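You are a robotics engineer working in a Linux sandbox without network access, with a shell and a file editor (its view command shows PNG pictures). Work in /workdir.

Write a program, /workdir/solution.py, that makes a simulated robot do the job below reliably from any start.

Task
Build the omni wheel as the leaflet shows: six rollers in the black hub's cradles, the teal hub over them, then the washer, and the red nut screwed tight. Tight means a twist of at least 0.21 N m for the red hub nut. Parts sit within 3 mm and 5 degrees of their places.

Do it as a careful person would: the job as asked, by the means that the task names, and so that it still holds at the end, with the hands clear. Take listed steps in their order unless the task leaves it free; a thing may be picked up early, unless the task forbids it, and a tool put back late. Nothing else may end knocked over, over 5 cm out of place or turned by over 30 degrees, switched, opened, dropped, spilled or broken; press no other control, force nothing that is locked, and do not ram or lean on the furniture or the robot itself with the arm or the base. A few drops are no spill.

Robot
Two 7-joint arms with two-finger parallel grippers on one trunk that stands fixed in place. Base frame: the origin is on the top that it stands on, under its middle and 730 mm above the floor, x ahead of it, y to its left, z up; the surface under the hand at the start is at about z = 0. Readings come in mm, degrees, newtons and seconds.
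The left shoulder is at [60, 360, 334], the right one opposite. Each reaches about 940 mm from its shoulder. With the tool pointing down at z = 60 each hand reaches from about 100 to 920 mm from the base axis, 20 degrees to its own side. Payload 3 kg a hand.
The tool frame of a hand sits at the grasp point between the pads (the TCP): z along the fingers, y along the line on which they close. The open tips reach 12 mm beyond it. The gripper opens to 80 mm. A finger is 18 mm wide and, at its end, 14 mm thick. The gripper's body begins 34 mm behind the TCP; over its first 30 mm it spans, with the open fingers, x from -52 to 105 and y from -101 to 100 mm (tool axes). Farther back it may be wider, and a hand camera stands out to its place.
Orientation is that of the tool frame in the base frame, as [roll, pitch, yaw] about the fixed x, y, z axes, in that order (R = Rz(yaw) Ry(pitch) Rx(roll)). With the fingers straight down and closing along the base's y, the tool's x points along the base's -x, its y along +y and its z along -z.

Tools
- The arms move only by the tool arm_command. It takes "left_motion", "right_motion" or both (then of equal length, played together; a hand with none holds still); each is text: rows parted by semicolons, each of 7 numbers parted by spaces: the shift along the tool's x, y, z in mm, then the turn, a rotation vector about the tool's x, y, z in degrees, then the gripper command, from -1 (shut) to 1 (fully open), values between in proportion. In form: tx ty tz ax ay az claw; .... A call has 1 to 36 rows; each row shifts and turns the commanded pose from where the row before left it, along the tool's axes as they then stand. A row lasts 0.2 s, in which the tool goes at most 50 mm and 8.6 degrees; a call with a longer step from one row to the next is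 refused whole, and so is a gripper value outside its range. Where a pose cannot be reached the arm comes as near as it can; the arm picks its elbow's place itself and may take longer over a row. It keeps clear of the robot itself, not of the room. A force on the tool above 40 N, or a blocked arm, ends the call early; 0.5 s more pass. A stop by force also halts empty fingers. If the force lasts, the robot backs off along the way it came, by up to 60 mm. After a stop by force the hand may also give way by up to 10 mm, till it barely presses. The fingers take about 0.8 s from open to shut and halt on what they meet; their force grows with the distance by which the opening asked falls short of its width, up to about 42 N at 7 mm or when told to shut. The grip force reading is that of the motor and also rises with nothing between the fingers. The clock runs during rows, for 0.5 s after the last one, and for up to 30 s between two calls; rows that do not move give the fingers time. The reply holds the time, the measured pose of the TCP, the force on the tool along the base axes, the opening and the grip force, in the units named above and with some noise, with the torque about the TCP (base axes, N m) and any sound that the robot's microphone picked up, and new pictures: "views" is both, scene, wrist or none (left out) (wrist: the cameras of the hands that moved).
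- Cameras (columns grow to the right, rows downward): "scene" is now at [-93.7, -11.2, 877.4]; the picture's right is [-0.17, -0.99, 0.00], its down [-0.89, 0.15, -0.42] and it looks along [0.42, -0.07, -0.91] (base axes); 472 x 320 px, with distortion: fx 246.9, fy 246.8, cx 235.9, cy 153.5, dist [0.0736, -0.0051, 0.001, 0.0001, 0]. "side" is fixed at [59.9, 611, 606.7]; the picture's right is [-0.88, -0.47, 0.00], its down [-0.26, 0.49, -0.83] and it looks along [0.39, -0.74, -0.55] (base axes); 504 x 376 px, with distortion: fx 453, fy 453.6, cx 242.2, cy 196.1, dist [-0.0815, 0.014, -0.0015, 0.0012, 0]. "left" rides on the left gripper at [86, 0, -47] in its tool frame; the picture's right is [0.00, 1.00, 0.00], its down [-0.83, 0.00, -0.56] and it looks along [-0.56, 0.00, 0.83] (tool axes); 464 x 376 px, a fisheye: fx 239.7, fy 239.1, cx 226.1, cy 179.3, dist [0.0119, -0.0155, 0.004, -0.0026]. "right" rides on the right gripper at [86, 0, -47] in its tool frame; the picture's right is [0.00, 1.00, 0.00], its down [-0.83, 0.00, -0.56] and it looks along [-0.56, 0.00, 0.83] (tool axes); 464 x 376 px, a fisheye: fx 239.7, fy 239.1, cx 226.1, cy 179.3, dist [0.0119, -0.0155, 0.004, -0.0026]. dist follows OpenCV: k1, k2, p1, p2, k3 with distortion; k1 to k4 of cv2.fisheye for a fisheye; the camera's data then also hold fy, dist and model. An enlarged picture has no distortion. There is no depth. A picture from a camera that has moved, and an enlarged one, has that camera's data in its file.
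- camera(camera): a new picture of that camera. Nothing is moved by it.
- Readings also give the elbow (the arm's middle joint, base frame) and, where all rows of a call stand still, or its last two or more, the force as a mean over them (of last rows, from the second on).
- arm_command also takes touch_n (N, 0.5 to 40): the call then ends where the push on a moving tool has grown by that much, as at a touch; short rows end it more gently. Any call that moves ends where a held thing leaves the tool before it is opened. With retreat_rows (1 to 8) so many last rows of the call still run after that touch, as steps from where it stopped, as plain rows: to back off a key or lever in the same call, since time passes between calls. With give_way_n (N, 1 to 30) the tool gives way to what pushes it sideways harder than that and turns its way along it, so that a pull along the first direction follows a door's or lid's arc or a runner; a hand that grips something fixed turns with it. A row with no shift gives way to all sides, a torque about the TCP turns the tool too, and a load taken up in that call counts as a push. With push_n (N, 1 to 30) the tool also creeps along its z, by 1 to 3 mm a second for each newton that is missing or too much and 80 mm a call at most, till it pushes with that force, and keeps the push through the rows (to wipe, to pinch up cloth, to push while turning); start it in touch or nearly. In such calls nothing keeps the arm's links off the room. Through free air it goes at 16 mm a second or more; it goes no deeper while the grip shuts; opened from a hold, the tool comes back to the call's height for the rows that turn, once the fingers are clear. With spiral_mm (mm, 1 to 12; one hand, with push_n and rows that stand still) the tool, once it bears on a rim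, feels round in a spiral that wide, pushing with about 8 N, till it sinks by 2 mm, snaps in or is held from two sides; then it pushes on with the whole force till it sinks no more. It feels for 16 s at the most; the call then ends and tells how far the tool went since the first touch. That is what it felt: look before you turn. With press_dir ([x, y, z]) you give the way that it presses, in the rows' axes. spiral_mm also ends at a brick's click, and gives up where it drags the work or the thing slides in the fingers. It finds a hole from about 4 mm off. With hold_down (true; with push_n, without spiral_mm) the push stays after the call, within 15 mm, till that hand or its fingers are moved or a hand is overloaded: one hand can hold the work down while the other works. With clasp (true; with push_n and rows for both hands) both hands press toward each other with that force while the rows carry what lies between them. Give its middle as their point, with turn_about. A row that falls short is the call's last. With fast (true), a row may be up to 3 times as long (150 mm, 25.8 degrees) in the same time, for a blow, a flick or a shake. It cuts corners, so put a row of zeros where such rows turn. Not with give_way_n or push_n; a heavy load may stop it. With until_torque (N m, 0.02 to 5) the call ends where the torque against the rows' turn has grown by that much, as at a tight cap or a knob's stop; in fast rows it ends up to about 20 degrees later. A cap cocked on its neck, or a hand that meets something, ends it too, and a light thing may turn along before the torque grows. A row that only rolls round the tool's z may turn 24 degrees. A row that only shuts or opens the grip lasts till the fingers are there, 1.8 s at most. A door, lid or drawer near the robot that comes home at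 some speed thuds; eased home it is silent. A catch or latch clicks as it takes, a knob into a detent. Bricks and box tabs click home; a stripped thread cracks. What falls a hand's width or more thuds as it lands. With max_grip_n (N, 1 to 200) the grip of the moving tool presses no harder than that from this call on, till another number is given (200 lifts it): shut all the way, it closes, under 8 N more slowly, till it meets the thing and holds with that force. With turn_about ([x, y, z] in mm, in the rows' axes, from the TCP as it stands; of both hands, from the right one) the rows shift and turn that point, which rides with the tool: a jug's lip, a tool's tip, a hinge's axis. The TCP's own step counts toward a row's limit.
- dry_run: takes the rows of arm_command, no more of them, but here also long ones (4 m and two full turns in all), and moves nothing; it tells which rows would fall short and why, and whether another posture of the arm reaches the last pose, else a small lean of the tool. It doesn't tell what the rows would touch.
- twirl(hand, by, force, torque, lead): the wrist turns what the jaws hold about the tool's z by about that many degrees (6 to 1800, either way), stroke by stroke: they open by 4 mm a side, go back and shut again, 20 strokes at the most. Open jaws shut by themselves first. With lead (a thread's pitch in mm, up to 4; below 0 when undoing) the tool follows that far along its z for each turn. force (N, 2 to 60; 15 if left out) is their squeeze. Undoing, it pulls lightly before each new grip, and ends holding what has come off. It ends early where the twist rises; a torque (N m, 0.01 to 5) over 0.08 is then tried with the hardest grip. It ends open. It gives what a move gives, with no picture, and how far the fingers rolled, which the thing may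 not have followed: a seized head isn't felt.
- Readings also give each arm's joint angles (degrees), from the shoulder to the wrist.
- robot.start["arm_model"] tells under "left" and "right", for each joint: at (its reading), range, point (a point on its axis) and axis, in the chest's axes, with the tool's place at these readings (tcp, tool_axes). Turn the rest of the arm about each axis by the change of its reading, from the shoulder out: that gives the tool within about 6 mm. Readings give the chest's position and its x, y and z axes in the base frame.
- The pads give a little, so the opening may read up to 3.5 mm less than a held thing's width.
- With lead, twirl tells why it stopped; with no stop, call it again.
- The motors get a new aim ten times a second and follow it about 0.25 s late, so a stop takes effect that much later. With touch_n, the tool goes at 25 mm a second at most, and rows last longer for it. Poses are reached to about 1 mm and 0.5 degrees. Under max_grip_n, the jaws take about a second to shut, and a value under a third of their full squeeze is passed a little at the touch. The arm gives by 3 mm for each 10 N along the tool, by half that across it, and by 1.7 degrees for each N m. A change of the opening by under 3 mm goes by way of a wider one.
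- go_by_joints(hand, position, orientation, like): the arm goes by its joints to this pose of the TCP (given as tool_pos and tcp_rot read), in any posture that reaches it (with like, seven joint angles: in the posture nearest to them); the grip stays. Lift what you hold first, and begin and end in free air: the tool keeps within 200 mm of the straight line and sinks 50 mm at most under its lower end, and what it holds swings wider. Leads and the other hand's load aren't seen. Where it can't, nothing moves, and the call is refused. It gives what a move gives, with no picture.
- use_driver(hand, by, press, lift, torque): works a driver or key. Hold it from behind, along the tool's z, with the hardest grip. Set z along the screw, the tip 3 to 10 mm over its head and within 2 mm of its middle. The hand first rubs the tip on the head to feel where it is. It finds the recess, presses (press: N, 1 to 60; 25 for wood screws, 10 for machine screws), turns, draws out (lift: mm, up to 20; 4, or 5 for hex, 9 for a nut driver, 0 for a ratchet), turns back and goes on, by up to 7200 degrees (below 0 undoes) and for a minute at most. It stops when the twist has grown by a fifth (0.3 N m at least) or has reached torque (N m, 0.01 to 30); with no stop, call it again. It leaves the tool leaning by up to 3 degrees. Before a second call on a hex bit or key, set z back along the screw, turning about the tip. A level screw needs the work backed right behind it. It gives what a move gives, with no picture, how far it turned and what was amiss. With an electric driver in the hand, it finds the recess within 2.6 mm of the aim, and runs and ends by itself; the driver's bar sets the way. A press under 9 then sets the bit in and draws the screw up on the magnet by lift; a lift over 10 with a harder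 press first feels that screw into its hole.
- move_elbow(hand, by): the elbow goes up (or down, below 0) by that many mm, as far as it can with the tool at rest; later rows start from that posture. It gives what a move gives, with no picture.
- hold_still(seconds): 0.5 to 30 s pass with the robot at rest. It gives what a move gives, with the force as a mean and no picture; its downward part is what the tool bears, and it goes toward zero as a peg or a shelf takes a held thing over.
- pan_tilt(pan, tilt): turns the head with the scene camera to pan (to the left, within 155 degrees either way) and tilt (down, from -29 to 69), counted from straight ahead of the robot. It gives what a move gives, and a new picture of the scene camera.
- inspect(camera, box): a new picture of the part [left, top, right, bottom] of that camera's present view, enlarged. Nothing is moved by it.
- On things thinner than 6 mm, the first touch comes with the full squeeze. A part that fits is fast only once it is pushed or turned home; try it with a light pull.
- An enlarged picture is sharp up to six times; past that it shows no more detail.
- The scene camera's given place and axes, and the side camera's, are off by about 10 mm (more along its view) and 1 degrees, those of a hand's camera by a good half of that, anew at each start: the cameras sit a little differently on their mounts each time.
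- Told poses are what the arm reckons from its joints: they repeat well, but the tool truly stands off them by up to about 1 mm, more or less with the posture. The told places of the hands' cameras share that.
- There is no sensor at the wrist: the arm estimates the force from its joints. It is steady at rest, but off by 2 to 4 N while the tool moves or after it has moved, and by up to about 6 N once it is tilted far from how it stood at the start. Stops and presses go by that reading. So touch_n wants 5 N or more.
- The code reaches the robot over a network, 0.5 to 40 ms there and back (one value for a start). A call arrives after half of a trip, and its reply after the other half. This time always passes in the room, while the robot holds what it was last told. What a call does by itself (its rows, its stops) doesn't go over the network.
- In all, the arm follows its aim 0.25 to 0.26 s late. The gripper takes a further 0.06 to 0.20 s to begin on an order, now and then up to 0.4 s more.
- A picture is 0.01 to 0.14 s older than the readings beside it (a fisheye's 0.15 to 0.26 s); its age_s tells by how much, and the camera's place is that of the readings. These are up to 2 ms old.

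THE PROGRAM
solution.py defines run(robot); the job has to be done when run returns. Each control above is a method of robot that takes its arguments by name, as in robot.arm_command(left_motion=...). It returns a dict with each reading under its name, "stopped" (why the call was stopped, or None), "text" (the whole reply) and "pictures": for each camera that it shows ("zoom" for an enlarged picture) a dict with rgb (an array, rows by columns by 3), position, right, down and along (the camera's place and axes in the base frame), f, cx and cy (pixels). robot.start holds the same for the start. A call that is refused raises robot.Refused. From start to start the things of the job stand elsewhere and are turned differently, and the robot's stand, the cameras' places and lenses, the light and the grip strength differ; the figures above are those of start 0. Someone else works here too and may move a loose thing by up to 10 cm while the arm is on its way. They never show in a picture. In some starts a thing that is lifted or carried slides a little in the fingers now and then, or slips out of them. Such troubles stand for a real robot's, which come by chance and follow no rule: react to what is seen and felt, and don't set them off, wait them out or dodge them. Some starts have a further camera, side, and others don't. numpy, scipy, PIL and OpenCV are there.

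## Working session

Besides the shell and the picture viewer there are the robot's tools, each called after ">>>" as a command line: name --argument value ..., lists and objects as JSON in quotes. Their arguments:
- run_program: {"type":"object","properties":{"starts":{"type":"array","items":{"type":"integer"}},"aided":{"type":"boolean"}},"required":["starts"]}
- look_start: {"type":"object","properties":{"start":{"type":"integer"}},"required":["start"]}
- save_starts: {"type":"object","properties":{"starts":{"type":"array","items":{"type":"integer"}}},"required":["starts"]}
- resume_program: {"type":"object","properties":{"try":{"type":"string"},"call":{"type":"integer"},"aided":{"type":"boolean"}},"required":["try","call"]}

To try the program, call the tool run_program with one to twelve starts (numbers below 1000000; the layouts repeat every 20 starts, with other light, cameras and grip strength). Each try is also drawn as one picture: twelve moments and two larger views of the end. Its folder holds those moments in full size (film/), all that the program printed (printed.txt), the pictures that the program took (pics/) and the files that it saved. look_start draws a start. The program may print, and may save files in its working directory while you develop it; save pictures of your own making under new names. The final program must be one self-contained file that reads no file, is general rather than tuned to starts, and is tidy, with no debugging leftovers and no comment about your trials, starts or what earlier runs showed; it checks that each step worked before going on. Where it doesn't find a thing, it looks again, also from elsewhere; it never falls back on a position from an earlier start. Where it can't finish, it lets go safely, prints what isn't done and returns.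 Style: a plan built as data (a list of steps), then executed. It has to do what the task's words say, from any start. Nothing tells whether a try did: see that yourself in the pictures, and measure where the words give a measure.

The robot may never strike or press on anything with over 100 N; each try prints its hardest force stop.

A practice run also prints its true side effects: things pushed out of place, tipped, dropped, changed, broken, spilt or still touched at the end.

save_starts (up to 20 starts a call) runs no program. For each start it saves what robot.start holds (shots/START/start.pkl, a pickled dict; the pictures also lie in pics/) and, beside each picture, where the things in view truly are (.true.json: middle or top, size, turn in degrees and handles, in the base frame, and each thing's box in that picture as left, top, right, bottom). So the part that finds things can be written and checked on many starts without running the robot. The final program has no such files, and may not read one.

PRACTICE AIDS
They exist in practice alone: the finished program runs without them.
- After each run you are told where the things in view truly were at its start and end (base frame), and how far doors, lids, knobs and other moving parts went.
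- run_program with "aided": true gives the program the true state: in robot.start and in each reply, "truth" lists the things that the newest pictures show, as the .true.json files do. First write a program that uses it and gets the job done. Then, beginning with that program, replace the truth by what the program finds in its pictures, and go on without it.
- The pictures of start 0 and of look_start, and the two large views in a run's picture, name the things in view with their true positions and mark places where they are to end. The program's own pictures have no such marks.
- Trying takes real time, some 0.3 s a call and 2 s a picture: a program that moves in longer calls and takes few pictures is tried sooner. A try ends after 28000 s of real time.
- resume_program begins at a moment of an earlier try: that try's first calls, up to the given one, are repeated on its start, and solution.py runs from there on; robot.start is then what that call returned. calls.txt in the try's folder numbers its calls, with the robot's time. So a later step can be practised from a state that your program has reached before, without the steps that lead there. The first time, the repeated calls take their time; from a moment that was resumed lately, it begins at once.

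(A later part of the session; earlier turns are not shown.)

>>> run_program --starts '[1002,1009,1012,1007,1008,1015,1018,1020]' --aided true

```text
start 1002: the program ran to its end; ended at 1012 s after 747 calls; force stops 0; side effects: none; picture: runs/037_start1002/film.png
truly, at the start (base frame, mm): orange roller middle [361.0, 278.0, 18.0], turned -54.0 degrees; orange roller middle [254.0, 435.0, 10.0], turned -27.0 degrees; orange roller middle [416.0, 345.0, 18.0], turned 135.0 degrees; orange roller middle [249.0, -30.0, 18.0], turned 126.0 degrees; orange roller middle [426.0, 88.0, 15.0], turned -174.0 degrees; orange roller middle [452.0, 243.0, 10.0], turned -50.0 degrees; teal upper hub middle [191.0, 115.0, 13.0], turned 66.0 degrees; steel hub washer middle [368.0, -115.0, 19.0], turned -90.0 degrees; red hub nut middle [419.0, -104.0, 15.0], turned 130.0 degrees; leaflet middle [601.0, 126.0, 133.0], turned -90.0 degrees; black lower hub middle [328.0, 130.0, 31.0], turned -90.0 degrees; orange club t-shirt middle [586.0, -300.0, 39.0], its own corners (two of the hem, then the upper outer ends) [[667.0, -304.0, 6.0], [591.0, -322.0, 5.0], [570.0, -201.0, 5.0], [647.0, -373.0, 7.0]], the middle of its top edge [494.0, -247.0, 6.0], 17% lying open; gray shirt tote middle [595.0, -290.0, 43.0], turned 90.0 degrees; omni wheel kit board middle [320.0, 130.0, 12.0], turned -90.0 degrees
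truly, at the end (base frame, mm): orange roller middle [365.0, 109.0, 19.0], turned -120.0 degrees; orange roller middle [329.0, 173.0, 19.0], turned 0.0 degrees; orange roller middle [365.0, 152.0, 19.0], turned 120.0 degrees; orange roller middle [329.0, 88.0, 19.0], turned 0.0 degrees; orange roller middle [292.0, 109.0, 19.0], turned -60.0 degrees; orange roller middle [292.0, 152.0, 19.0], turned -120.0 degrees; teal upper hub middle [328.0, 130.0, 30.0], turned 90.0 degrees; steel hub washer middle [329.0, 130.0, 39.0], turned -75.0 degrees; red hub nut middle [328.0, 130.0, 51.0], turned 149.0 degrees
ub -90.0 0
    take 59.5 j7 118.9 op 27.4 20.2 F [-1.9, -0.5, 0.2] nut 149.0 [328.0, 130.0, 51.0] hub -90.0 0
    take 59.5 j7 119.4 op 27.4 21.2 F [-0.5, -1.0, -0.7] nut 149.0 [328.0, 130.0, 51.0] hub -90.0 0
    take 57.5 j7 118.7 op 27.4 20.5 F [-0.9, -0.4, -0.2] nut 149.0 [328.0, 130.0, 51.0] hub -90.0 0
    take 56.5 j7 119.1 op 27.4 21.0 F [-0.7, -0.6, -1.5] nut 149.0 [328.0, 130.0, 51.0] hub -90.0 0
    take 55.4 j7 118.6 op 27.4 21.3 F [-0.6, -0.4, -1.0] nut 149.0 [328.0, 130.0, 51.0] hub -90.0 0
    take 55.3 j7 118.6 op 27.4 29.7 F [-0.4, -0.4, -0.7] nut 149.0 [328.0, 130.0, 51.0] hub -90.0 0
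    take 55.3 j7 118.6 op 27.4 25.7 F [-0.7, -0.9, 0.0] nut 149.0 [328.0, 130.0, 51.0] hub -90.0 0
    felt False
    take 55.3 j7 118.6 op 27.4 21.7 F [-0.8, -0.7, -0.3] nut 149.0 [328.0, 130.0, 51.0] hub -90.0 0
    take 55.3 j7 118.6 op 27.4 25.5 F [-0.4, -0.4, -0.1] nut 149.0 [328.0, 130.0, 51.0] hub -90.0 0
    take 55.3 j7 118.6 op 27.4 29.6 F [-1.0, -0.2, -0.1] nut 149.0 [328.0, 130.0, 51.0] hub -90.0 0
    felt False
    take 55.3 j7 118.6 op 27.4 21.7 F [-0.9, -0.1, -0.7] nut 149.0 [328.0, 130.0, 51.0] hub -90.0 0
    take 55.3 j7 118.6 op 27.4 29.5 F [-0.7, 0.3, -0.5] nut 149.0 [328.0, 130.0, 51.0] hub -90.0 0
    take 55.3 j7 118.6 op 27.4 26.1 F [-1.0, 0.3, -0.7] nut 149.0 [328.0, 130.0, 51.0] hub -90.0 0
    felt False
    take 55.3 j7 118.6 op 27.4 21.5 F [-1.0, 0.0, -1.0] nut 149.0 [328.0, 130.0, 51.0] hub -90.0 0
    take 55.3 j7 118.6 op 27.4 25.7 F [-1.1, -0.1, -0.6] nut 149.0 [328.0, 130.0, 51.0] hub -90.0 0
    take 55.3 j7 118.6 op 27.4 25.5 F [-1.0, 0.2, -0.8] nut 149.0 [328.0, 130.0, 51.0] hub -90.0 0
    felt False
    take 55.3 j7 118.6 op 27.4 20.7 F [-1.0, 0.2, -0.7] nut 149.0 [328.0, 130.0, 51.0] hub -90.0 0
    take 55.3 j7 118.6 op 27.4 25.6 F [-0.7, 0.0, -0.9] nut 149.0 [328.0, 130.0, 51.0] hub -90.0 0
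    take 55.3 j7 118.6 op 27.4 25.5 F [-0.7, 0.0, -0.2] nut 149.0 [328.0, 130.0, 51.0] hub -90.0 0
    felt False
    take 55.3 j7 118.6 op 27.4 21.7 F [-0.9, -0.1, 0.1] nut 149.0 [328.0, 130.0, 51.0] hub -90.0 0
    take 56.3 j7 118.8 op 27.4 25.5 F [-0.2, -1.0, -0.8] nut 149.0 [328.0, 130.0, 51.0] hub -90.0 0
    take 56.0 j7 118.7 op 27.4 29.5 F [-0.6, -0.7, -0.4] nut 149.0 [328.0, 130.0, 52.0] hub -90.0 0
    felt False
   [744] nut nut [328.5 130.4  51.2] yaw 1.8 tilt 0.9 share 0.91 | err [0.5 0.4 0.2] true yaw 149.0 tilt 0 z [45.0, 58.0]
nut screwed tight: the nut has not come down to the washer
Not done: nut screwed tight

start 1009: the program ran to its end; ended at 1113 s after 833 calls; force stops 0; side effects: none; picture: runs/037_start1009/film.png
truly, at the start (base frame, mm): orange roller middle [134.0, 79.0, 18.0], turned -128.0 degrees; orange roller middle [123.0, 253.0, 18.0], turned -45.0 degrees; orange roller middle [195.0, 204.0, 18.0], turned -139.0 degrees; orange roller middle [307.0, 395.0, 10.0], turned -166.0 degrees; orange roller middle [131.0, 180.0, 18.0], turned -31.0 degrees; orange roller middle [331.0, 316.0, 10.0], turned -102.0 degrees; teal upper hub middle [292.0, -56.0, 18.0], turned 104.0 degrees; steel hub washer middle [268.0, -165.0, 19.0], turned -90.0 degrees; red hub nut middle [180.0, -200.0, 15.0], turned -158.0 degrees; leaflet middle [497.0, 49.0, 133.0], turned -89.0 degrees; orange club t-shirt middle [486.0, -350.0, 39.0], its own corners (two of the hem, then the upper outer ends) [[567.0, -355.0, 6.0], [491.0, -373.0, 5.0], [470.0, -252.0, 5.0], [547.0, -423.0, 7.0]], the middle of its top edge [394.0, -297.0, 6.0], 17% lying open; gray shirt tote middle [495.0, -340.0, 43.0], turned 90.0 degrees
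truly, at the end (base frame, mm): orange roller middle [192.0, 98.0, 19.0], turned -120.0 degrees; orange roller middle [123.0, 249.0, 18.0], turned -45.0 degrees; orange roller middle [228.0, 35.0, 19.0], turned 0.0 degrees; orange roller middle [265.0, 55.0, 19.0], turned -121.0 degrees; orange roller middle [229.0, 119.0, 19.0], turned 0.0 degrees; orange roller middle [265.0, 97.0, 19.0], turned -60.0 degrees; teal upper hub middle [293.0, -59.0, 18.0], turned 104.0 degrees; steel hub washer middle [268.0, -168.0, 19.0], turned -90.0 degrees; red hub nut middle [180.0, -203.0, 15.0], turned -158.0 degrees
vey t=971 cpu=117: 8 parts, 5 seated
plan right roller [122.42 248.89  18.16] cost 31.8 lean [24.51] grip 13.0 45.0
   [742] close roller [122.8 249.   18.3] yaw 134.5 tilt 4.3 share 1.00 | err [-0.2  0.   0.3] true yaw -45.0 tilt 5 z [7.0, 30.0]
six rollers in the cradles: the fingers met something on the way to the roller
   seen nut [ 177.6 -204.5   14.7] yaw -18.2 tilt 1.6 | err [-2.4 -1.5 -0.3] true yaw -158.0 tilt 0 z [8.0, 21.0]
   seen roller [123.2 248.1  18.2] yaw 134.5 tilt 3.3 | err [ 0.2 -0.9  0.2] true yaw -45.0 tilt 5 z [7.0, 30.0]
[753] survey t=1000 cpu=120: 8 parts, 5 seated
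plan right roller [123.18 248.13  18.15] cost 32.3 lean [23.66] grip 13.0 45.0
six rollers in the cradles: the right hand has no clear way
[777] survey t=1017 cpu=122: 8 parts, 5 seated
plan right roller [123.18 248.13  18.15] cost 32.7 lean [28.13] grip 13.0 45.0
   [781] close roller [122.7 248.8  17.9] yaw 134.8 tilt 4.3 share 1.00 | err [-0.3 -0.2 -0.1] true yaw -45.0 tilt 5 z [7.0, 30.0]
six rollers in the cradles: the fingers met something on the way to the roller
   seen nut [ 178.5 -203.    14.9] yaw 3.4 tilt 2.7 | err [-1.5 -0.  -0.1] true yaw -158.0 tilt 0 z [8.0, 21.0]
   seen roller [121.8 249.1  18. ] yaw 134.6 tilt 4.0 | err [-1.2  0.1  0. ] true yaw -45.0 tilt 5 z [7.0, 30.0]
[793] survey t=1048 cpu=126: 8 parts, 5 seated
plan right roller [121.76 249.14  18.01] cost 33.0 lean [35.88] grip 4.0 30.0
   [797] close roller [122.1 249.4  18.4] yaw 134.7 tilt 4.8 share 1.00 | err [-0.9  0.4  0.4] true yaw -45.0 tilt 5 z [7.0, 30.0]
six rollers in the cradles: the right hand did not arrive (out of reach)
   seen roller [122.1 249.4  18.4] yaw 134.7 tilt 4.8 | err [-0.9  0.4  0.4] true yaw -45.0 tilt 5 z [7.0, 30.0]
[803] survey t=1066 cpu=128: 8 parts, 5 seated
plan right roller [122.14 249.44  18.39] cost 34.7 lean [15.33] grip 1.0 30.0
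six rollers in the cradles: the right hand has no clear way
   seen nut [ 177.6 -204.2   14.7] yaw -26.0 tilt 1.8 | err [-2.4 -1.2 -0.3] true yaw -158.0 tilt 0 z [8.0, 21.0]
[820] survey t=1080 cpu=133: 8 parts, 5 seated
plan right roller [122.14 249.44  18.39] cost 35.8 lean [24.8] grip 13.0 45.0
   [828] close roller [122.7 248.9  18.3] yaw 134.5 tilt 4.3 share 1.00 | err [-0.3 -0.1  0.3] true yaw -45.0 tilt 5 z [7.0, 30.0]
six rollers in the cradles: the right hand did not arrive (out of reach)
Not done: six rollers in the cradles; teal hub over the rollers; washer on the teal hub; red nut on the thread; nut screwed tight

start 1012: the program ran to its end; ended at 1024 s after 723 calls; force stops 1, the hardest at 40 N; side effects: none; picture: runs/037_start1012/film.png
truly, at the start (base frame, mm): orange roller middle [287.0, 350.0, 18.0], turned 149.0 degrees; orange roller middle [364.0, 102.0, 18.0], turned 114.0 degrees; orange roller middle [368.0, 296.0, 18.0], turned -166.0 degrees; orange roller middle [141.0, -19.0, 10.0], turned 21.0 degrees; orange roller middle [400.0, 248.0, 10.0], turned -55.0 degrees; orange roller middle [186.0, 321.0, 18.0], turned -19.0 degrees; teal upper hub middle [207.0, -146.0, 16.0], turned 48.0 degrees; steel hub washer middle [318.0, -165.0, 19.0], turned -90.0 degrees; red hub nut middle [403.0, -148.0, 7.0], turned -109.0 degrees; leaflet middle [545.0, 52.0, 133.0], turned -90.0 degrees; orange club t-shirt middle [536.0, -350.0, 39.0], its own corners (two of the hem, then the upper outer ends) [[617.0, -354.0, 6.0], [541.0, -373.0, 5.0], [520.0, -251.0, 5.0], [597.0, -423.0, 7.0]], the middle of its top edge [444.0, -297.0, 6.0], 17% lying open; gray shirt tote middle [545.0, -340.0, 43.0], turned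 90.0 degrees
truly, at the end (base frame, mm): orange roller middle [278.0, 122.0, 19.0], turned 180.0 degrees; orange roller middle [314.0, 59.0, 19.0], turned 60.0 degrees; orange roller middle [278.0, 38.0, 19.0], turned 180.0 degrees; orange roller middle [241.0, 59.0, 19.0], turned 120.0 degrees; orange roller middle [314.0, 101.0, 19.0], turned -60.0 degrees; orange roller middle [241.0, 101.0, 19.0], turned 60.0 degrees; teal upper hub middle [277.0, 80.0, 30.0], turned 91.0 degrees; steel hub washer middle [277.0, 79.0, 39.0], turned -25.0 degrees; red hub nut middle [277.0, 79.0, 52.0], turned -102.0 degrees
 56.8 j7 118.7 op 27.1 24.5 F [-0.1, -1.0, 1.7] nut 139.0 [278.0, 80.0, 53.0] hub -90.0 0
    felt False
    take 56.7 j7 118.6 op 27.1 24.2 F [0.0, -0.9, 1.6] nut 139.0 [278.0, 80.0, 53.0] hub -90.0 0
    take 56.7 j7 118.6 op 27.1 24.0 F [0.0, -0.7, 1.6] nut 139.0 [278.0, 80.0, 53.0] hub -90.0 0
    take 56.6 j7 118.6 op 27.1 24.2 F [0.1, -0.4, 1.6] nut 139.0 [278.0, 80.0, 53.0] hub -90.0 0
    felt False
    take 56.6 j7 118.6 op 27.1 24.4 F [0.1, -0.8, 0.9] nut 139.0 [278.0, 80.0, 53.0] hub -90.0 0
    take 56.5 j7 118.6 op 27.1 23.9 F [0.5, -0.7, 1.2] nut 139.0 [278.0, 80.0, 53.0] hub -90.0 0
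    take 56.5 j7 118.6 op 27.1 24.1 F [0.9, -0.7, 1.7] nut 139.0 [278.0, 80.0, 53.0] hub -90.0 0
    felt False
    take 56.5 j7 118.6 op 27.1 24.1 F [0.1, -0.6, 1.3] nut 139.0 [278.0, 80.0, 53.0] hub -90.0 0
    take 56.4 j7 118.6 op 27.1 24.2 F [-0.4, -0.6, 1.3] nut 139.0 [278.0, 80.0, 53.0] hub -90.0 0
    take 56.4 j7 118.6 op 27.1 23.7 F [-0.5, 0.0, 1.3] nut 139.0 [278.0, 80.0, 53.0] hub -90.0 0
    felt False
    take 57.5 j7 118.7 op 27.1 23.9 F [-1.1, 0.1, 2.6] nut 139.0 [278.0, 80.0, 53.0] hub -90.0 0
    take 57.0 j7 118.6 op 27.1 23.3 F [-0.6, -1.2, 0.2] nut 139.0 [278.0, 80.0, 53.0] hub -90.0 0
    take 56.9 j7 118.6 op 27.1 24.0 F [-0.5, -1.4, 0.2] nut 139.0 [278.0, 80.0, 53.0] hub -90.0 0
    felt False
nut screwed tight: the right hand did not arrive (out of reach)
   [673] go_by_joints stopped: stopped (right hand): the force on the tool passed its limit at 40 N (the readings are from after the stop)
nut screwed tight: the right arm did not arrive (stopped (right hand): the force on the tool passed its limit at 40 N (the readings are from after the stop); the commanded pose is now the measured one)
   hub [277.05  79.42   8.42] play [0. 0.] 0.0 0.0
   [684] nut nut [276.8  79.5  52.8] yaw -0.4 tilt 0.2 share 0.93 | err [-0.2  0.5 -0.2] true yaw 156.0 tilt 0 z [46.0, 59.0]
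    take 61.8 j7 -80.5 op 26.9 23.7 F [-1.1, -3.6, 0.5] nut 156.0 [277.0, 80.0, 53.0] hub -90.0 0
    take 61.0 j7 118.2 op 26.9 24.0 F [-1.8, -0.6, 1.1] nut -101.0 [278.0, 79.0, 52.0] hub -90.0 0
    take 61.0 j7 119.0 op 26.9 23.3 F [-0.6, -0.5, 0.4] nut -102.0 [277.0, 79.0, 52.0] hub -90.0 0
    take 60.9 j7 118.9 op 26.9 24.3 F [-1.3, -1.1, 0.3] nut -102.0 [277.0, 79.0, 52.0] hub -90.0 0
    take 60.8 j7 118.9 op 26.9 23.7 F [-1.2, -1.5, 0.9] nut -102.0 [277.0, 79.0, 52.0] hub -90.0 0
nut screwed tight: the right hand did not arrive (out of reach)
Not done: nut screwed tight

start 1007: the program ran to its end; ended at 791 s after 553 calls; force stops 2, the hardest at 56 N; side effects: none; picture: runs/037_start1007/film.png
truly, at the start (base frame, mm): orange roller middle [222.0, 226.0, 18.0], turned 62.0 degrees; orange roller middle [268.0, 176.0, 18.0], turned -18.0 degrees; orange roller middle [247.0, 104.0, 18.0], turned -72.0 degrees; orange roller middle [483.0, 66.0, 10.0], turned -85.0 degrees; orange roller middle [457.0, 307.0, 10.0], turned -91.0 degrees; orange roller middle [374.0, 338.0, 10.0], turned -115.0 degrees; teal upper hub middle [251.0, -105.0, 16.0], turned 160.0 degrees; steel hub washer middle [368.0, -215.0, 19.0], turned -90.0 degrees; red hub nut middle [416.0, -182.0, 15.0], turned -47.0 degrees; leaflet middle [587.0, 19.0, 133.0], turned -97.0 degrees; orange club t-shirt middle [586.0, -400.0, 39.0], its own corners (two of the hem, then the upper outer ends) [[667.0, -405.0, 6.0], [591.0, -423.0, 5.0], [570.0, -302.0, 5.0], [647.0, -473.0, 7.0]], the middle of its top edge [494.0, -347.0, 6.0], 17% lying open; gray shirt tote middle [595.0, -390.0, 43.0], turned 90.0 degrees; black lower hub middle [328.0,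 30.0, 31.0], turned -90.0 degrees; omni wheel kit board middle [320.0, 30.0, 12.0], turned -90.0 degrees
truly, at the end (base frame, mm): orange roller middle [289.0, 52.0, 19.0], turned 60.0 degrees; orange roller middle [361.0, 52.0, 19.0], turned -60.0 degrees; orange roller middle [288.0, 11.0, 19.0], turned -60.0 degrees; orange roller middle [324.0, -11.0, 19.0], turned 0.0 degrees; orange roller middle [361.0, 10.0, 19.0], turned -120.0 degrees; orange roller middle [325.0, 73.0, 19.0], turned 180.0 degrees; teal upper hub middle [324.0, 31.0, 30.0], turned 149.0 degrees; steel hub washer middle [324.0, 31.0, 39.0], turned -105.0 degrees; red hub nut middle [324.0, 31.0, 53.0], turned 147.0 degrees
op 27.0 26.6 F [-0.4, 0.0, 0.4] nut -55.0 [328.0, 30.0, 53.0] hub -90.0 0
    take 57.5 j7 118.5 op 27.0 26.1 F [-0.8, -0.4, -0.3] nut -55.0 [328.0, 30.0, 53.0] hub -90.0 0
    felt False
    take 57.4 j7 118.5 op 27.0 21.5 F [-0.7, 0.4, 0.0] nut -55.0 [328.0, 30.0, 53.0] hub -90.0 0
    take 57.2 j7 118.5 op 27.0 26.3 F [-1.3, 0.1, -0.6] nut -55.0 [328.0, 30.0, 53.0] hub -90.0 0
    take 57.2 j7 118.5 op 27.0 26.6 F [-1.0, 0.5, -0.3] nut -55.0 [328.0, 30.0, 53.0] hub -90.0 0
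    felt False
    take 57.1 j7 118.5 op 27.0 22.3 F [-0.3, 0.4, -0.9] nut -55.0 [328.0, 30.0, 53.0] hub -90.0 0
    take 57.0 j7 118.5 op 27.0 26.1 F [-0.8, 0.4, -0.8] nut -55.0 [328.0, 30.0, 53.0] hub -90.0 0
    take 57.0 j7 118.5 op 27.0 26.3 F [-0.8, 0.5, -0.8] nut -55.0 [328.0, 30.0, 53.0] hub -90.0 0
    felt False
nut screwed tight: the right hand did not arrive (out of reach)
   [487] go_by_joints stopped: stopped (right hand): the force on the tool passed its limit at 56 N (the readings are from after the stop)
nut screwed tight: the right arm did not arrive (stopped (right hand): the force on the tool passed its limit at 56 N (the readings are from after the stop); the commanded pose is now the measured one)
   hub [327.21  30.76   7.87] play [0. 0.] 0.0 0.0
   [498] nut nut [327.2  30.8  53.3] yaw 0.7 tilt 0.3 share 0.92 | err [ 0.2 -0.2  0.3] true yaw -55.0 tilt 0 z [47.0, 60.0]
    take 62.8 j7 16.0 op 27.0 20.8 F [-1.6, -2.1, -1.2] nut -55.0 [327.0, 31.0, 53.0] hub -90.0 0
    take 61.6 j7 118.6 op 27.0 20.4 F [0.2, 0.0, -0.4] nut 149.0 [327.0, 31.0, 53.0] hub -90.0 0
    take 59.7 j7 118.1 op 27.0 20.6 F [0.8, 0.2, 0.2] nut 148.0 [327.0, 31.0, 53.0] hub -90.0 0
    take 59.7 j7 118.6 op 27.0 20.4 F [0.6, -0.4, 0.9] nut 148.0 [327.0, 31.0, 53.0] hub -90.0 0
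    take 59.9 j7 118.6 op 27.0 22.1 F [0.2, -0.7, 0.9] nut 148.0 [327.0, 31.0, 53.0] hub -90.0 0
    take 59.8 j7 118.6 op 27.0 20.3 F [-0.2, -0.8, 0.8] nut 148.0 [327.0, 31.0, 53.0] hub -90.0 0
    take 59.7 j7 118.6 op 27.0 21.2 F [-0.3, -0.9, 0.5] nut 148.0 [327.0, 31.0, 53.0] hub -90.0 0
nut screwed tight: the right hand did not arrive (out of reach)
   [547] go_by_joints stopped: stopped (right hand): the force on the tool passed its limit at 54 N (the readings are from after the stop)
nut screwed tight: the right arm did not arrive (stopped (right hand): the force on the tool passed its limit at 54 N (the readings are from after the stop); the commanded pose is now the measured one)
Not done: nut screwed tight

start 1008: the program ran to its end; ended at 879 s after 673 calls; force stops 2, the hardest at 56 N; side effects: none; picture: runs/037_start1008/film.png
truly, at the start (base frame, mm): orange roller middle [345.0, 174.0, 18.0], turned 140.0 degrees; orange roller middle [225.0, 265.0, 18.0], turned 83.0 degrees; orange roller middle [439.0, 126.0, 10.0], turned 55.0 degrees; orange roller middle [293.0, 346.0, 10.0], turned -9.0 degrees; orange roller middle [231.0, 140.0, 18.0], turned 79.0 degrees; orange roller middle [443.0, 94.0, 10.0], turned 156.0 degrees; teal upper hub middle [387.0, -121.0, 18.0], turned 64.0 degrees; steel hub washer middle [368.0, -215.0, 19.0], turned -90.0 degrees; red hub nut middle [245.0, -170.0, 15.0], turned 142.0 degrees; leaflet middle [604.0, 80.0, 133.0], turned -86.0 degrees; orange club t-shirt middle [586.0, -400.0, 39.0], its own corners (two of the hem, then the upper outer ends) [[667.0, -405.0, 6.0], [591.0, -423.0, 5.0], [570.0, -302.0, 5.0], [647.0, -473.0, 7.0]], the middle of its top edge [494.0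, -347.0, 6.0], 17% lying open; gray shirt tote middle [595.0, -390.0, 43.0], turned 90.0 degrees; black lower hub middle [328.0, 30.0, 31.0], turned -90.0 degrees; omni wheel kit board middle [320.0, 30.0, 12.0], turned -90.0 degrees
truly, at the end (base frame, mm): orange roller middle [363.0, 51.0, 19.0], turned 120.0 degrees; orange roller middle [363.0, 9.0, 19.0], turned -120.0 degrees; orange roller middle [290.0, 9.0, 19.0], turned 120.0 degrees; orange roller middle [327.0, 72.0, 19.0], turned 0.0 degrees; orange roller middle [290.0, 51.0, 19.0], turned 60.0 degrees; orange roller middle [326.0, -12.0, 19.0], turned 180.0 degrees; teal upper hub middle [326.0, 30.0, 30.0], turned 89.0 degrees; steel hub washer middle [326.0, 30.0, 39.0], turned -93.0 degrees; red hub nut middle [326.0, 30.0, 53.0], turned -134.0 degrees
0, 53.0] hub -90.0 0
    take 60.6 j7 118.6 op 27.4 21.6 F [0.1, -0.7, -0.1] nut -134.0 [328.0, 30.0, 53.0] hub -90.0 0
    take 59.5 j7 118.0 op 27.4 21.4 F [-2.4, -0.9, 0.3] nut -133.0 [328.0, 30.0, 53.0] hub -90.0 0
    take 59.4 j7 118.5 op 27.4 21.9 F [0.5, -0.3, 0.1] nut -134.0 [328.0, 30.0, 53.0] hub -90.0 0
    take 59.3 j7 118.5 op 27.4 21.0 F [0.4, -0.9, 0.1] nut -134.0 [328.0, 30.0, 53.0] hub -90.0 0
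    take 58.1 j7 118.5 op 27.4 21.9 F [-0.2, -0.6, -0.2] nut -134.0 [328.0, 30.0, 53.0] hub -90.0 0
    take 58.1 j7 118.5 op 27.4 21.3 F [0.3, -0.4, -0.3] nut -134.0 [328.0, 30.0, 53.0] hub -90.0 0
    take 58.1 j7 118.5 op 27.4 28.4 F [0.6, -0.5, 0.0] nut -134.0 [328.0, 30.0, 53.0] hub -90.0 0
    take 58.7 j7 118.5 op 27.4 28.8 F [0.3, -0.6, 0.0] nut -134.0 [328.0, 30.0, 53.0] hub -90.0 0
    felt False
    take 58.6 j7 118.5 op 27.4 21.0 F [0.2, -0.6, -0.1] nut -134.0 [328.0, 30.0, 53.0] hub -90.0 0
    take 58.5 j7 118.5 op 27.4 28.9 F [0.5, -0.5, -0.1] nut -134.0 [328.0, 30.0, 53.0] hub -90.0 0
    take 58.5 j7 118.5 op 27.4 29.0 F [0.2, -0.9, -0.2] nut -134.0 [328.0, 30.0, 53.0] hub -90.0 0
    felt False
    take 58.4 j7 118.5 op 27.4 21.1 F [0.5, -0.9, -0.2] nut -134.0 [328.0, 30.0, 53.0] hub -90.0 0
    take 58.3 j7 118.5 op 27.4 29.2 F [1.0, -0.4, 0.0] nut -134.0 [328.0, 30.0, 53.0] hub -90.0 0
    take 58.3 j7 118.4 op 27.4 29.0 F [0.6, -0.5, 0.0] nut -134.0 [328.0, 30.0, 53.0] hub -90.0 0
    felt False
    take 58.2 j7 118.4 op 27.4 20.8 F [0.8, -0.4, -0.2] nut -134.0 [328.0, 30.0, 53.0] hub -90.0 0
    take 58.1 j7 118.4 op 27.4 28.6 F [0.5, -0.4, 0.1] nut -134.0 [328.0, 30.0, 53.0] hub -90.0 0
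    take 58.1 j7 118.4 op 27.4 28.4 F [0.3, -0.2, -0.1] nut -134.0 [328.0, 30.0, 53.0] hub -90.0 0
    felt False
    take 58.0 j7 118.4 op 27.4 21.2 F [1.0, -0.3, 0.0] nut -134.0 [328.0, 30.0, 53.0] hub -90.0 0
    take 58.0 j7 118.4 op 27.4 29.2 F [-1.0, 0.5, 0.0] nut -134.0 [328.0, 30.0, 53.0] hub -90.0 0
    take 55.5 j7 118.6 op 27.2 28.5 F [1.5, 0.2, -0.2] nut -134.0 [328.0, 30.0, 53.0] hub -90.0 0
    felt False
nut screwed tight: the right hand did not arrive (out of reach)
   [667] go_by_joints stopped: stopped (right hand): the force on the tool passed its limit at 46 N (the readings are from after the stop)
nut screwed tight: the right arm did not arrive (stopped (right hand): the force on the tool passed its limit at 46 N (the readings are from after the stop); the commanded pose is now the measured one)
Not done: nut screwed tight

start 1015: the program ran to its end; ended at 692 s after 392 calls; force stops 0; side effects: none; picture: runs/037_start1015/film.png
truly, at the start (base frame, mm): orange roller middle [387.0, 248.0, 10.0], turned -165.0 degrees; orange roller middle [204.0, 88.0, 10.0], turned 60.0 degrees; orange roller middle [457.0, 46.0, 10.0], turned -21.0 degrees; orange roller middle [467.0, -97.0, 10.0], turned -118.0 degrees; orange roller middle [203.0, 174.0, 10.0], turned 39.0 degrees; orange roller middle [433.0, 85.0, 10.0], turned 115.0 degrees; teal upper hub middle [258.0, -258.0, 16.0], turned -45.0 degrees; steel hub washer middle [368.0, -315.0, 19.0], turned -90.0 degrees; red hub nut middle [416.0, -150.0, 15.0], turned 15.0 degrees; leaflet middle [594.0, -15.0, 133.0], turned -91.0 degrees; black lower hub middle [328.0, -70.0, 31.0], turned -90.0 degrees; orange club t-shirt middle [586.0, -500.0, 39.0],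 its own corners (two of the hem, then the upper outer ends) [[667.0, -505.0, 6.0], [591.0, -523.0, 5.0], [570.0, -402.0, 5.0], [647.0, -573.0, 7.0]], the middle of its top edge [494.0, -447.0, 6.0], 17% lying open; gray shirt tote middle [595.0, -490.0, 43.0], turned 90.0 degrees; omni wheel kit board middle [320.0, -70.0, 12.0], turned -90.0 degrees
truly, at the end (base frame, mm): orange roller middle [328.0, -27.0, 19.0], turned 180.0 degrees; orange roller middle [291.0, -48.0, 19.0], turned -120.0 degrees; orange roller middle [364.0, -49.0, 19.0], turned -60.0 degrees; orange roller middle [328.0, -112.0, 19.0], turned 0.0 degrees; orange roller middle [364.0, -91.0, 19.0], turned 60.0 degrees; orange roller middle [433.0, 85.0, 10.0], turned 115.0 degrees; teal upper hub middle [258.0, -258.0, 16.0], turned -45.0 degrees; steel hub washer middle [368.0, -315.0, 19.0], turned -90.0 degrees; red hub nut middle [416.0, -150.0, 15.0], turned 15.0 degrees
six rollers in the cradles: neither hand can get at the roller
   seen nut [ 414.8 -150.3   14.5] yaw 5.4 tilt 0.3 | err [-1.2 -0.3 -0.5] true yaw 15.0 tilt 0 z [8.0, 21.0]
[337] survey t=584 cpu=137: 8 parts, 5 seated
six rollers in the cradles: neither hand can get at the roller
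[342] survey t=595 cpu=140: 8 parts, 5 seated
six rollers in the cradles: neither hand can get at the roller
[345] survey t=602 cpu=143: 8 parts, 5 seated
six rollers in the cradles: neither hand can get at the roller
   seen nut [ 415.1 -149.6   14.8] yaw -19.6 tilt 3.0 | err [-0.9  0.4 -0.2] true yaw 15.0 tilt 0 z [8.0, 21.0]
[349] survey t=609 cpu=146: 8 parts, 5 seated
six rollers in the cradles: neither hand can get at the roller
[352] survey t=615 cpu=149: 8 parts, 5 seated
six rollers in the cradles: neither hand can get at the roller
   seen nut [ 415.1 -151.1   16.6] yaw 131.6 tilt 17.9 | err [-0.9 -1.1  1.6] true yaw 15.0 tilt 0 z [8.0, 21.0]
[358] survey t=626 cpu=152: 8 parts, 5 seated
six rollers in the cradles: neither hand can get at the roller
   seen nut [ 414.4 -150.9   14.8] yaw 10.2 tilt 2.4 | err [-1.6 -0.9 -0.2] true yaw 15.0 tilt 0 z [8.0, 21.0]
[362] survey t=631 cpu=155: 8 parts, 5 seated
six rollers in the cradles: neither hand can get at the roller
[365] survey t=637 cpu=158: 8 parts, 5 seated
six rollers in the cradles: neither hand can get at the roller
   seen nut [ 414.6 -150.4   14.6] yaw 37.1 tilt 1.1 | err [-1.4 -0.4 -0.4] true yaw 15.0 tilt 0 z [8.0, 21.0]
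[369] survey t=643 cpu=161: 8 parts, 5 seated
six rollers in the cradles: neither hand can get at the roller
[374] survey t=654 cpu=164: 8 parts, 5 seated
six rollers in the cradles: neither hand can get at the roller
[377] survey t=661 cpu=168: 8 parts, 5 seated
six rollers in the cradles: neither hand can get at the roller
   seen nut [ 415.3 -149.8   14.7] yaw 26.7 tilt 4.6 | err [-0.7  0.2 -0.3] true yaw 15.0 tilt 0 z [8.0, 21.0]
[381] survey t=666 cpu=171: 8 parts, 5 seated
six rollers in the cradles: neither hand can get at the roller
[384] survey t=673 cpu=174: 8 parts, 5 seated
six rollers in the cradles: neither hand can get at the roller
   seen nut [ 415.2 -151.3   16.6] yaw 175.5 tilt 17.5 | err [-0.8 -1.3  1.6] true yaw 15.0 tilt 0 z [8.0, 21.0]
[390] survey t=684 cpu=177: 8 parts, 5 seated
six rollers in the cradles: neither hand can get at the roller
Not done: six rollers in the cradles; teal hub over the rollers; washer on the teal hub; red nut on the thread; nut screwed tight

start 1018: the program ran to its end; ended at 678 s after 395 calls; force stops 0; side effects: none; picture: runs/037_start1018/film.png
truly, at the start (base frame, mm): orange roller middle [207.0, 238.0, 10.0], turned 109.0 degrees; orange roller middle [448.0, -4.0, 10.0], turned -109.0 degrees; orange roller middle [437.0, 233.0, 10.0], turned -119.0 degrees; orange roller middle [239.0, 108.0, 18.0], turned -68.0 degrees; orange roller middle [485.0, 299.0, 10.0], turned 86.0 degrees; orange roller middle [351.0, 301.0, 18.0], turned 18.0 degrees; teal upper hub middle [244.0, -297.0, 12.0], turned 124.0 degrees; steel hub washer middle [368.0, -215.0, 19.0], turned -90.0 degrees; red hub nut middle [210.0, 46.0, 9.0], turned 9.0 degrees; leaflet middle [584.0, 22.0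, 133.0], turned -89.0 degrees; black lower hub middle [328.0, 30.0, 31.0], turned -90.0 degrees; omni wheel kit board middle [320.0, 30.0, 12.0], turned -90.0 degrees; orange club t-shirt middle [586.0, -400.0, 39.0], its own corners (two of the hem, then the upper outer ends) [[667.0, -404.0, 6.0], [591.0, -422.0, 5.0], [570.0, -301.0, 5.0], [647.0, -473.0, 7.0]], the middle of its top edge [494.0, -347.0, 6.0], 17% lying open; gray shirt tote middle [595.0, -390.0, 43.0], turned 90.0 degrees
truly, at the end (base frame, mm): orange roller middle [329.0, 73.0, 19.0], turned 180.0 degrees; orange roller middle [292.0, 10.0, 19.0], turned -60.0 degrees; orange roller middle [437.0, 233.0, 10.0], turned -119.0 degrees; orange roller middle [365.0, 51.0, 19.0], turned -60.0 degrees; orange roller middle [364.0, 9.0, 19.0], turned 60.0 degrees; orange roller middle [292.0, 51.0, 19.0], turned 59.0 degrees; teal upper hub middle [244.0, -297.0, 12.0], turned 124.0 degrees; steel hub washer middle [368.0, -215.0, 19.0], turned -90.0 degrees; red hub nut middle [210.0, 46.0, 9.0], turned 9.0 degrees
s: neither hand can get at the roller
[345] survey t=586 cpu=149: 8 parts, 5 seated
six rollers in the cradles: neither hand can get at the roller
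   seen teal hub [ 244.4 -295.3   11.8] yaw 33.5 tilt 5.3 | err [ 0.4  1.7 -0.2] true yaw 124.0 tilt 5 z [-2.0, 26.0]
   seen nut [210.   46.5   8.6] yaw 5.6 tilt 15.8 | err [-0.   0.5 -0.4] true yaw 9.0 tilt 16 z [-2.0, 19.0]
[350] survey t=592 cpu=153: 8 parts, 5 seated
six rollers in the cradles: neither hand can get at the roller
[353] survey t=599 cpu=155: 8 parts, 5 seated
six rollers in the cradles: neither hand can get at the roller
[358] survey t=610 cpu=158: 8 parts, 5 seated
six rollers in the cradles: neither hand can get at the roller
   seen teal hub [ 244.3 -297.2   12.5] yaw 33.6 tilt 5.2 | err [ 0.3 -0.2  0.5] true yaw 124.0 tilt 5 z [-2.0, 26.0]
   seen nut [209.1  44.8   8.6] yaw -141.8 tilt 15.3 | err [-0.9 -1.2 -0.4] true yaw 9.0 tilt 16 z [-2.0, 19.0]
[363] survey t=615 cpu=162: 8 parts, 5 seated
six rollers in the cradles: neither hand can get at the roller
[366] survey t=622 cpu=165: 8 parts, 5 seated
six rollers in the cradles: neither hand can get at the roller
   seen teal hub [ 244.7 -296.3   11.8] yaw 33.6 tilt 5.3 | err [ 0.7  0.7 -0.2] true yaw 124.0 tilt 5 z [-2.0, 26.0]
   seen nut [209.8  45.6   8.6] yaw 2.5 tilt 15.6 | err [-0.2 -0.4 -0.4] true yaw 9.0 tilt 16 z [-2.0, 19.0]
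[371] survey t=628 cpu=169: 8 parts, 5 seated
six rollers in the cradles: neither hand can get at the roller
[376] survey t=640 cpu=172: 8 parts, 5 seated
six rollers in the cradles: neither hand can get at the roller
   seen nut [210.6  45.9   9.7] yaw 131.3 tilt 15.2 | err [ 0.6 -0.1  0.7] true yaw 9.0 tilt 16 z [-2.0, 19.0]
[380] survey t=646 cpu=175: 8 parts, 5 seated
six rollers in the cradles: neither hand can get at the roller
   seen teal hub [ 244.1 -295.8   12. ] yaw 33.5 tilt 5.3 | err [ 0.1  1.2 -0. ] true yaw 124.0 tilt 5 z [-2.0, 26.0]
   seen nut [209.7  46.1   8.6] yaw 176.0 tilt 15.8 | err [-0.3  0.1 -0.4] true yaw 9.0 tilt 16 z [-2.0, 19.0]
[385] survey t=653 cpu=178: 8 parts, 5 seated
six rollers in the cradles: neither hand can get at the roller
[388] survey t=660 cpu=181: 8 parts, 5 seated
six rollers in the cradles: neither hand can get at the roller
[393] survey t=671 cpu=184: 8 parts, 5 seated
six rollers in the cradles: neither hand can get at the roller
Not done: six rollers in the cradles; teal hub over the rollers; washer on the teal hub; red nut on the thread; nut screwed tight

start 1020: the program ran to its end; ended at 742 s after 458 calls; force stops 0; side effects: none; picture: runs/037_start1020/film.png
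truly, at the start (base frame, mm): orange roller middle [452.0, -11.0, 10.0], turned 75.0 degrees; orange roller middle [234.0, 137.0, 18.0], turned -9.0 degrees; orange roller middle [325.0, 147.0, 18.0], turned -109.0 degrees; orange roller middle [340.0, -165.0, 18.0], turned -143.0 degrees; orange roller middle [446.0, 65.0, 10.0], turned -102.0 degrees; orange roller middle [248.0, 185.0, 18.0], turned -130.0 degrees; teal upper hub middle [238.0, -215.0, 16.0], turned -8.0 degrees; steel hub washer middle [368.0, -315.0, 19.0], turned -90.0 degrees; red hub nut middle [426.0, -98.0, 12.0], turned -119.0 degrees; leaflet middle [586.0, -72.0, 133.0], turned -91.0 degrees; orange club t-shirt middle [586.0, -500.0, 39.0], its own corners (two of the hem, then the upper outer ends) [[667.0, -504.0, 6.0], [591.0, -522.0, 5.0], [570.0, -401.0, 5.0], [647.0, -573.0, 7.0]], the middle of its top edge [494.0, -447.0, 6.0], 17% lying open; gray shirt tote middle [595.0, -490.0, 43.0], turned 90.0 degrees; black lower hub middle [328.0, -70.0, 31.0], turned -90.0 degrees; omni wheel kit board middle [320.0, -70.0, 12.0], turned -90.0 degrees
truly, at the end (base frame, mm): orange roller middle [291.0, -90.0, 19.0], turned 120.0 degrees; orange roller middle [364.0, -48.0, 19.0], turned -61.0 degrees; orange roller middle [327.0, -111.0, 19.0], turned 180.0 degrees; orange roller middle [364.0, -90.0, 19.0], turned -121.0 degrees; orange roller middle [292.0, -48.0, 19.0], turned -120.0 degrees; orange roller middle [328.0, -27.0, 19.0], turned -180.0 degrees; teal upper hub middle [328.0, -69.0, 29.0], turned 30.0 degrees; steel hub washer middle [328.0, -69.0, 38.0], turned -78.0 degrees; red hub nut middle [328.0, -69.0, 46.0], turned -87.0 degrees
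] true yaw -118.0 tilt 39 z [32.0, 67.0] in hand [-1.83  0.42 12.97] axis [-22.4   0.9 -52.7]
   hub [328.28 -69.     8.42] play [0. 0.] 0.0 0.0
   [348] held nut [328.7 -67.6  83.3] yaw 124.8 tilt 2.9 share 0.70 | err [-1.3  2.4 -0.7] true yaw 3.0 tilt 5 z [76.0, 92.0] in hand [-2.26 -0.57 13.24] axis [-22.1  -1.7 -52.8]
   [350] arm_command stopped: stopped in row 11 (left hand): touch
   lowered [ 0.27 -0.3 ] [-0.44 -0.59  2.77] [-1.9, -0.8, 0.6] lean [22.78] feeler 0.0 0 0
   [353] seated nut [328.5 -69.9  54.5] yaw 2.7 tilt 1.2 share 0.99 | err [0.5 0.1 0.5] true yaw -1.0 tilt 0 z [47.0, 60.0]
   hub [327.73 -68.95   8.34] play [0. 0.] 0.0 0.0
   [358] nut nut [327.8 -69.1  54.1] yaw 0.9 tilt 0.4 share 0.95 | err [-0.2  0.9  0.1] true yaw -1.0 tilt 0 z [47.0, 60.0]
    take 62.3 j7 76.7 op 27.1 20.8 F [-0.5, 2.5, -1.3] nut -1.0 [328.0, -69.0, 54.0] hub -90.0 0
    take 62.2 j7 70.1 op 26.9 21.5 F [-2.2, -1.6, -1.2] nut 61.0 [328.0, -69.0, 53.0] hub -90.0 0
    take 61.3 j7 69.3 op 27.1 20.6 F [-1.5, 2.1, 0.6] nut 121.0 [328.0, -69.0, 52.0] hub -90.0 0
    take 60.7 j7 68.5 op 26.7 21.0 F [-0.4, 1.8, 0.0] nut -178.0 [328.0, -69.0, 51.0] hub -90.0 0
    take 58.3 j7 69.4 op 26.9 21.3 F [-1.6, 0.5, -0.4] nut -118.0 [328.0, -69.0, 50.0] hub -90.0 0
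    take 57.8 j7 68.7 op 27.1 20.9 F [-1.6, 1.5, 0.0] nut -58.0 [328.0, -69.0, 49.0] hub -90.0 0
    take 57.2 j7 69.3 op 26.9 20.3 F [-0.9, 1.2, 0.4] nut 3.0 [328.0, -69.0, 48.0] hub -90.0 0
    take 55.9 j7 68.4 op 26.9 21.6 F [-1.4, 1.8, -1.0] nut 63.0 [328.0, -69.0, 47.0] hub -90.0 0
    take 55.6 j7 11.3 op 26.9 28.1 F [-1.2, 0.7, -0.2] nut -62.0 [328.0, -69.0, 46.0] hub -90.0 0
    take 55.7 j7 -37.7 op 26.9 26.9 F [-1.4, 1.5, -1.8] nut -83.0 [328.0, -69.0, 46.0] hub -91.0 0
    felt True
    take 54.7 j7 11.6 op 27.1 28.2 F [-1.0, 1.3, 0.0] nut -82.0 [328.0, -69.0, 46.0] hub -89.0 0
    take 55.7 j7 -38.1 op 26.9 28.1 F [-2.3, 1.6, -0.6] nut -84.0 [328.0, -69.0, 46.0] hub -90.0 0
    felt True
    take 55.9 j7 11.3 op 27.1 28.6 F [-3.9, 0.5, 0.0] nut -83.0 [328.0, -69.0, 46.0] hub -89.0 0
    take 56.1 j7 -37.7 op 26.9 27.8 F [-0.7, 1.6, -1.2] nut -86.0 [328.0, -69.0, 46.0] hub -91.0 0
    felt True
    take 55.3 j7 -14.7 op 26.9 28.6 F [-0.9, 1.0, -1.9] nut -85.0 [328.0, -69.0, 46.0] hub -89.0 0
   [451] nut nut [327.8 -68.8  46.6] yaw 2.1 tilt 1.3 share 0.82 | err [-0.2  0.2  0.6] true yaw -87.0 tilt 0 z [40.0, 53.0]
[456] survey t=737 cpu=60: 9 parts, 9 seated
The wheel is built and its nut is tight.
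```

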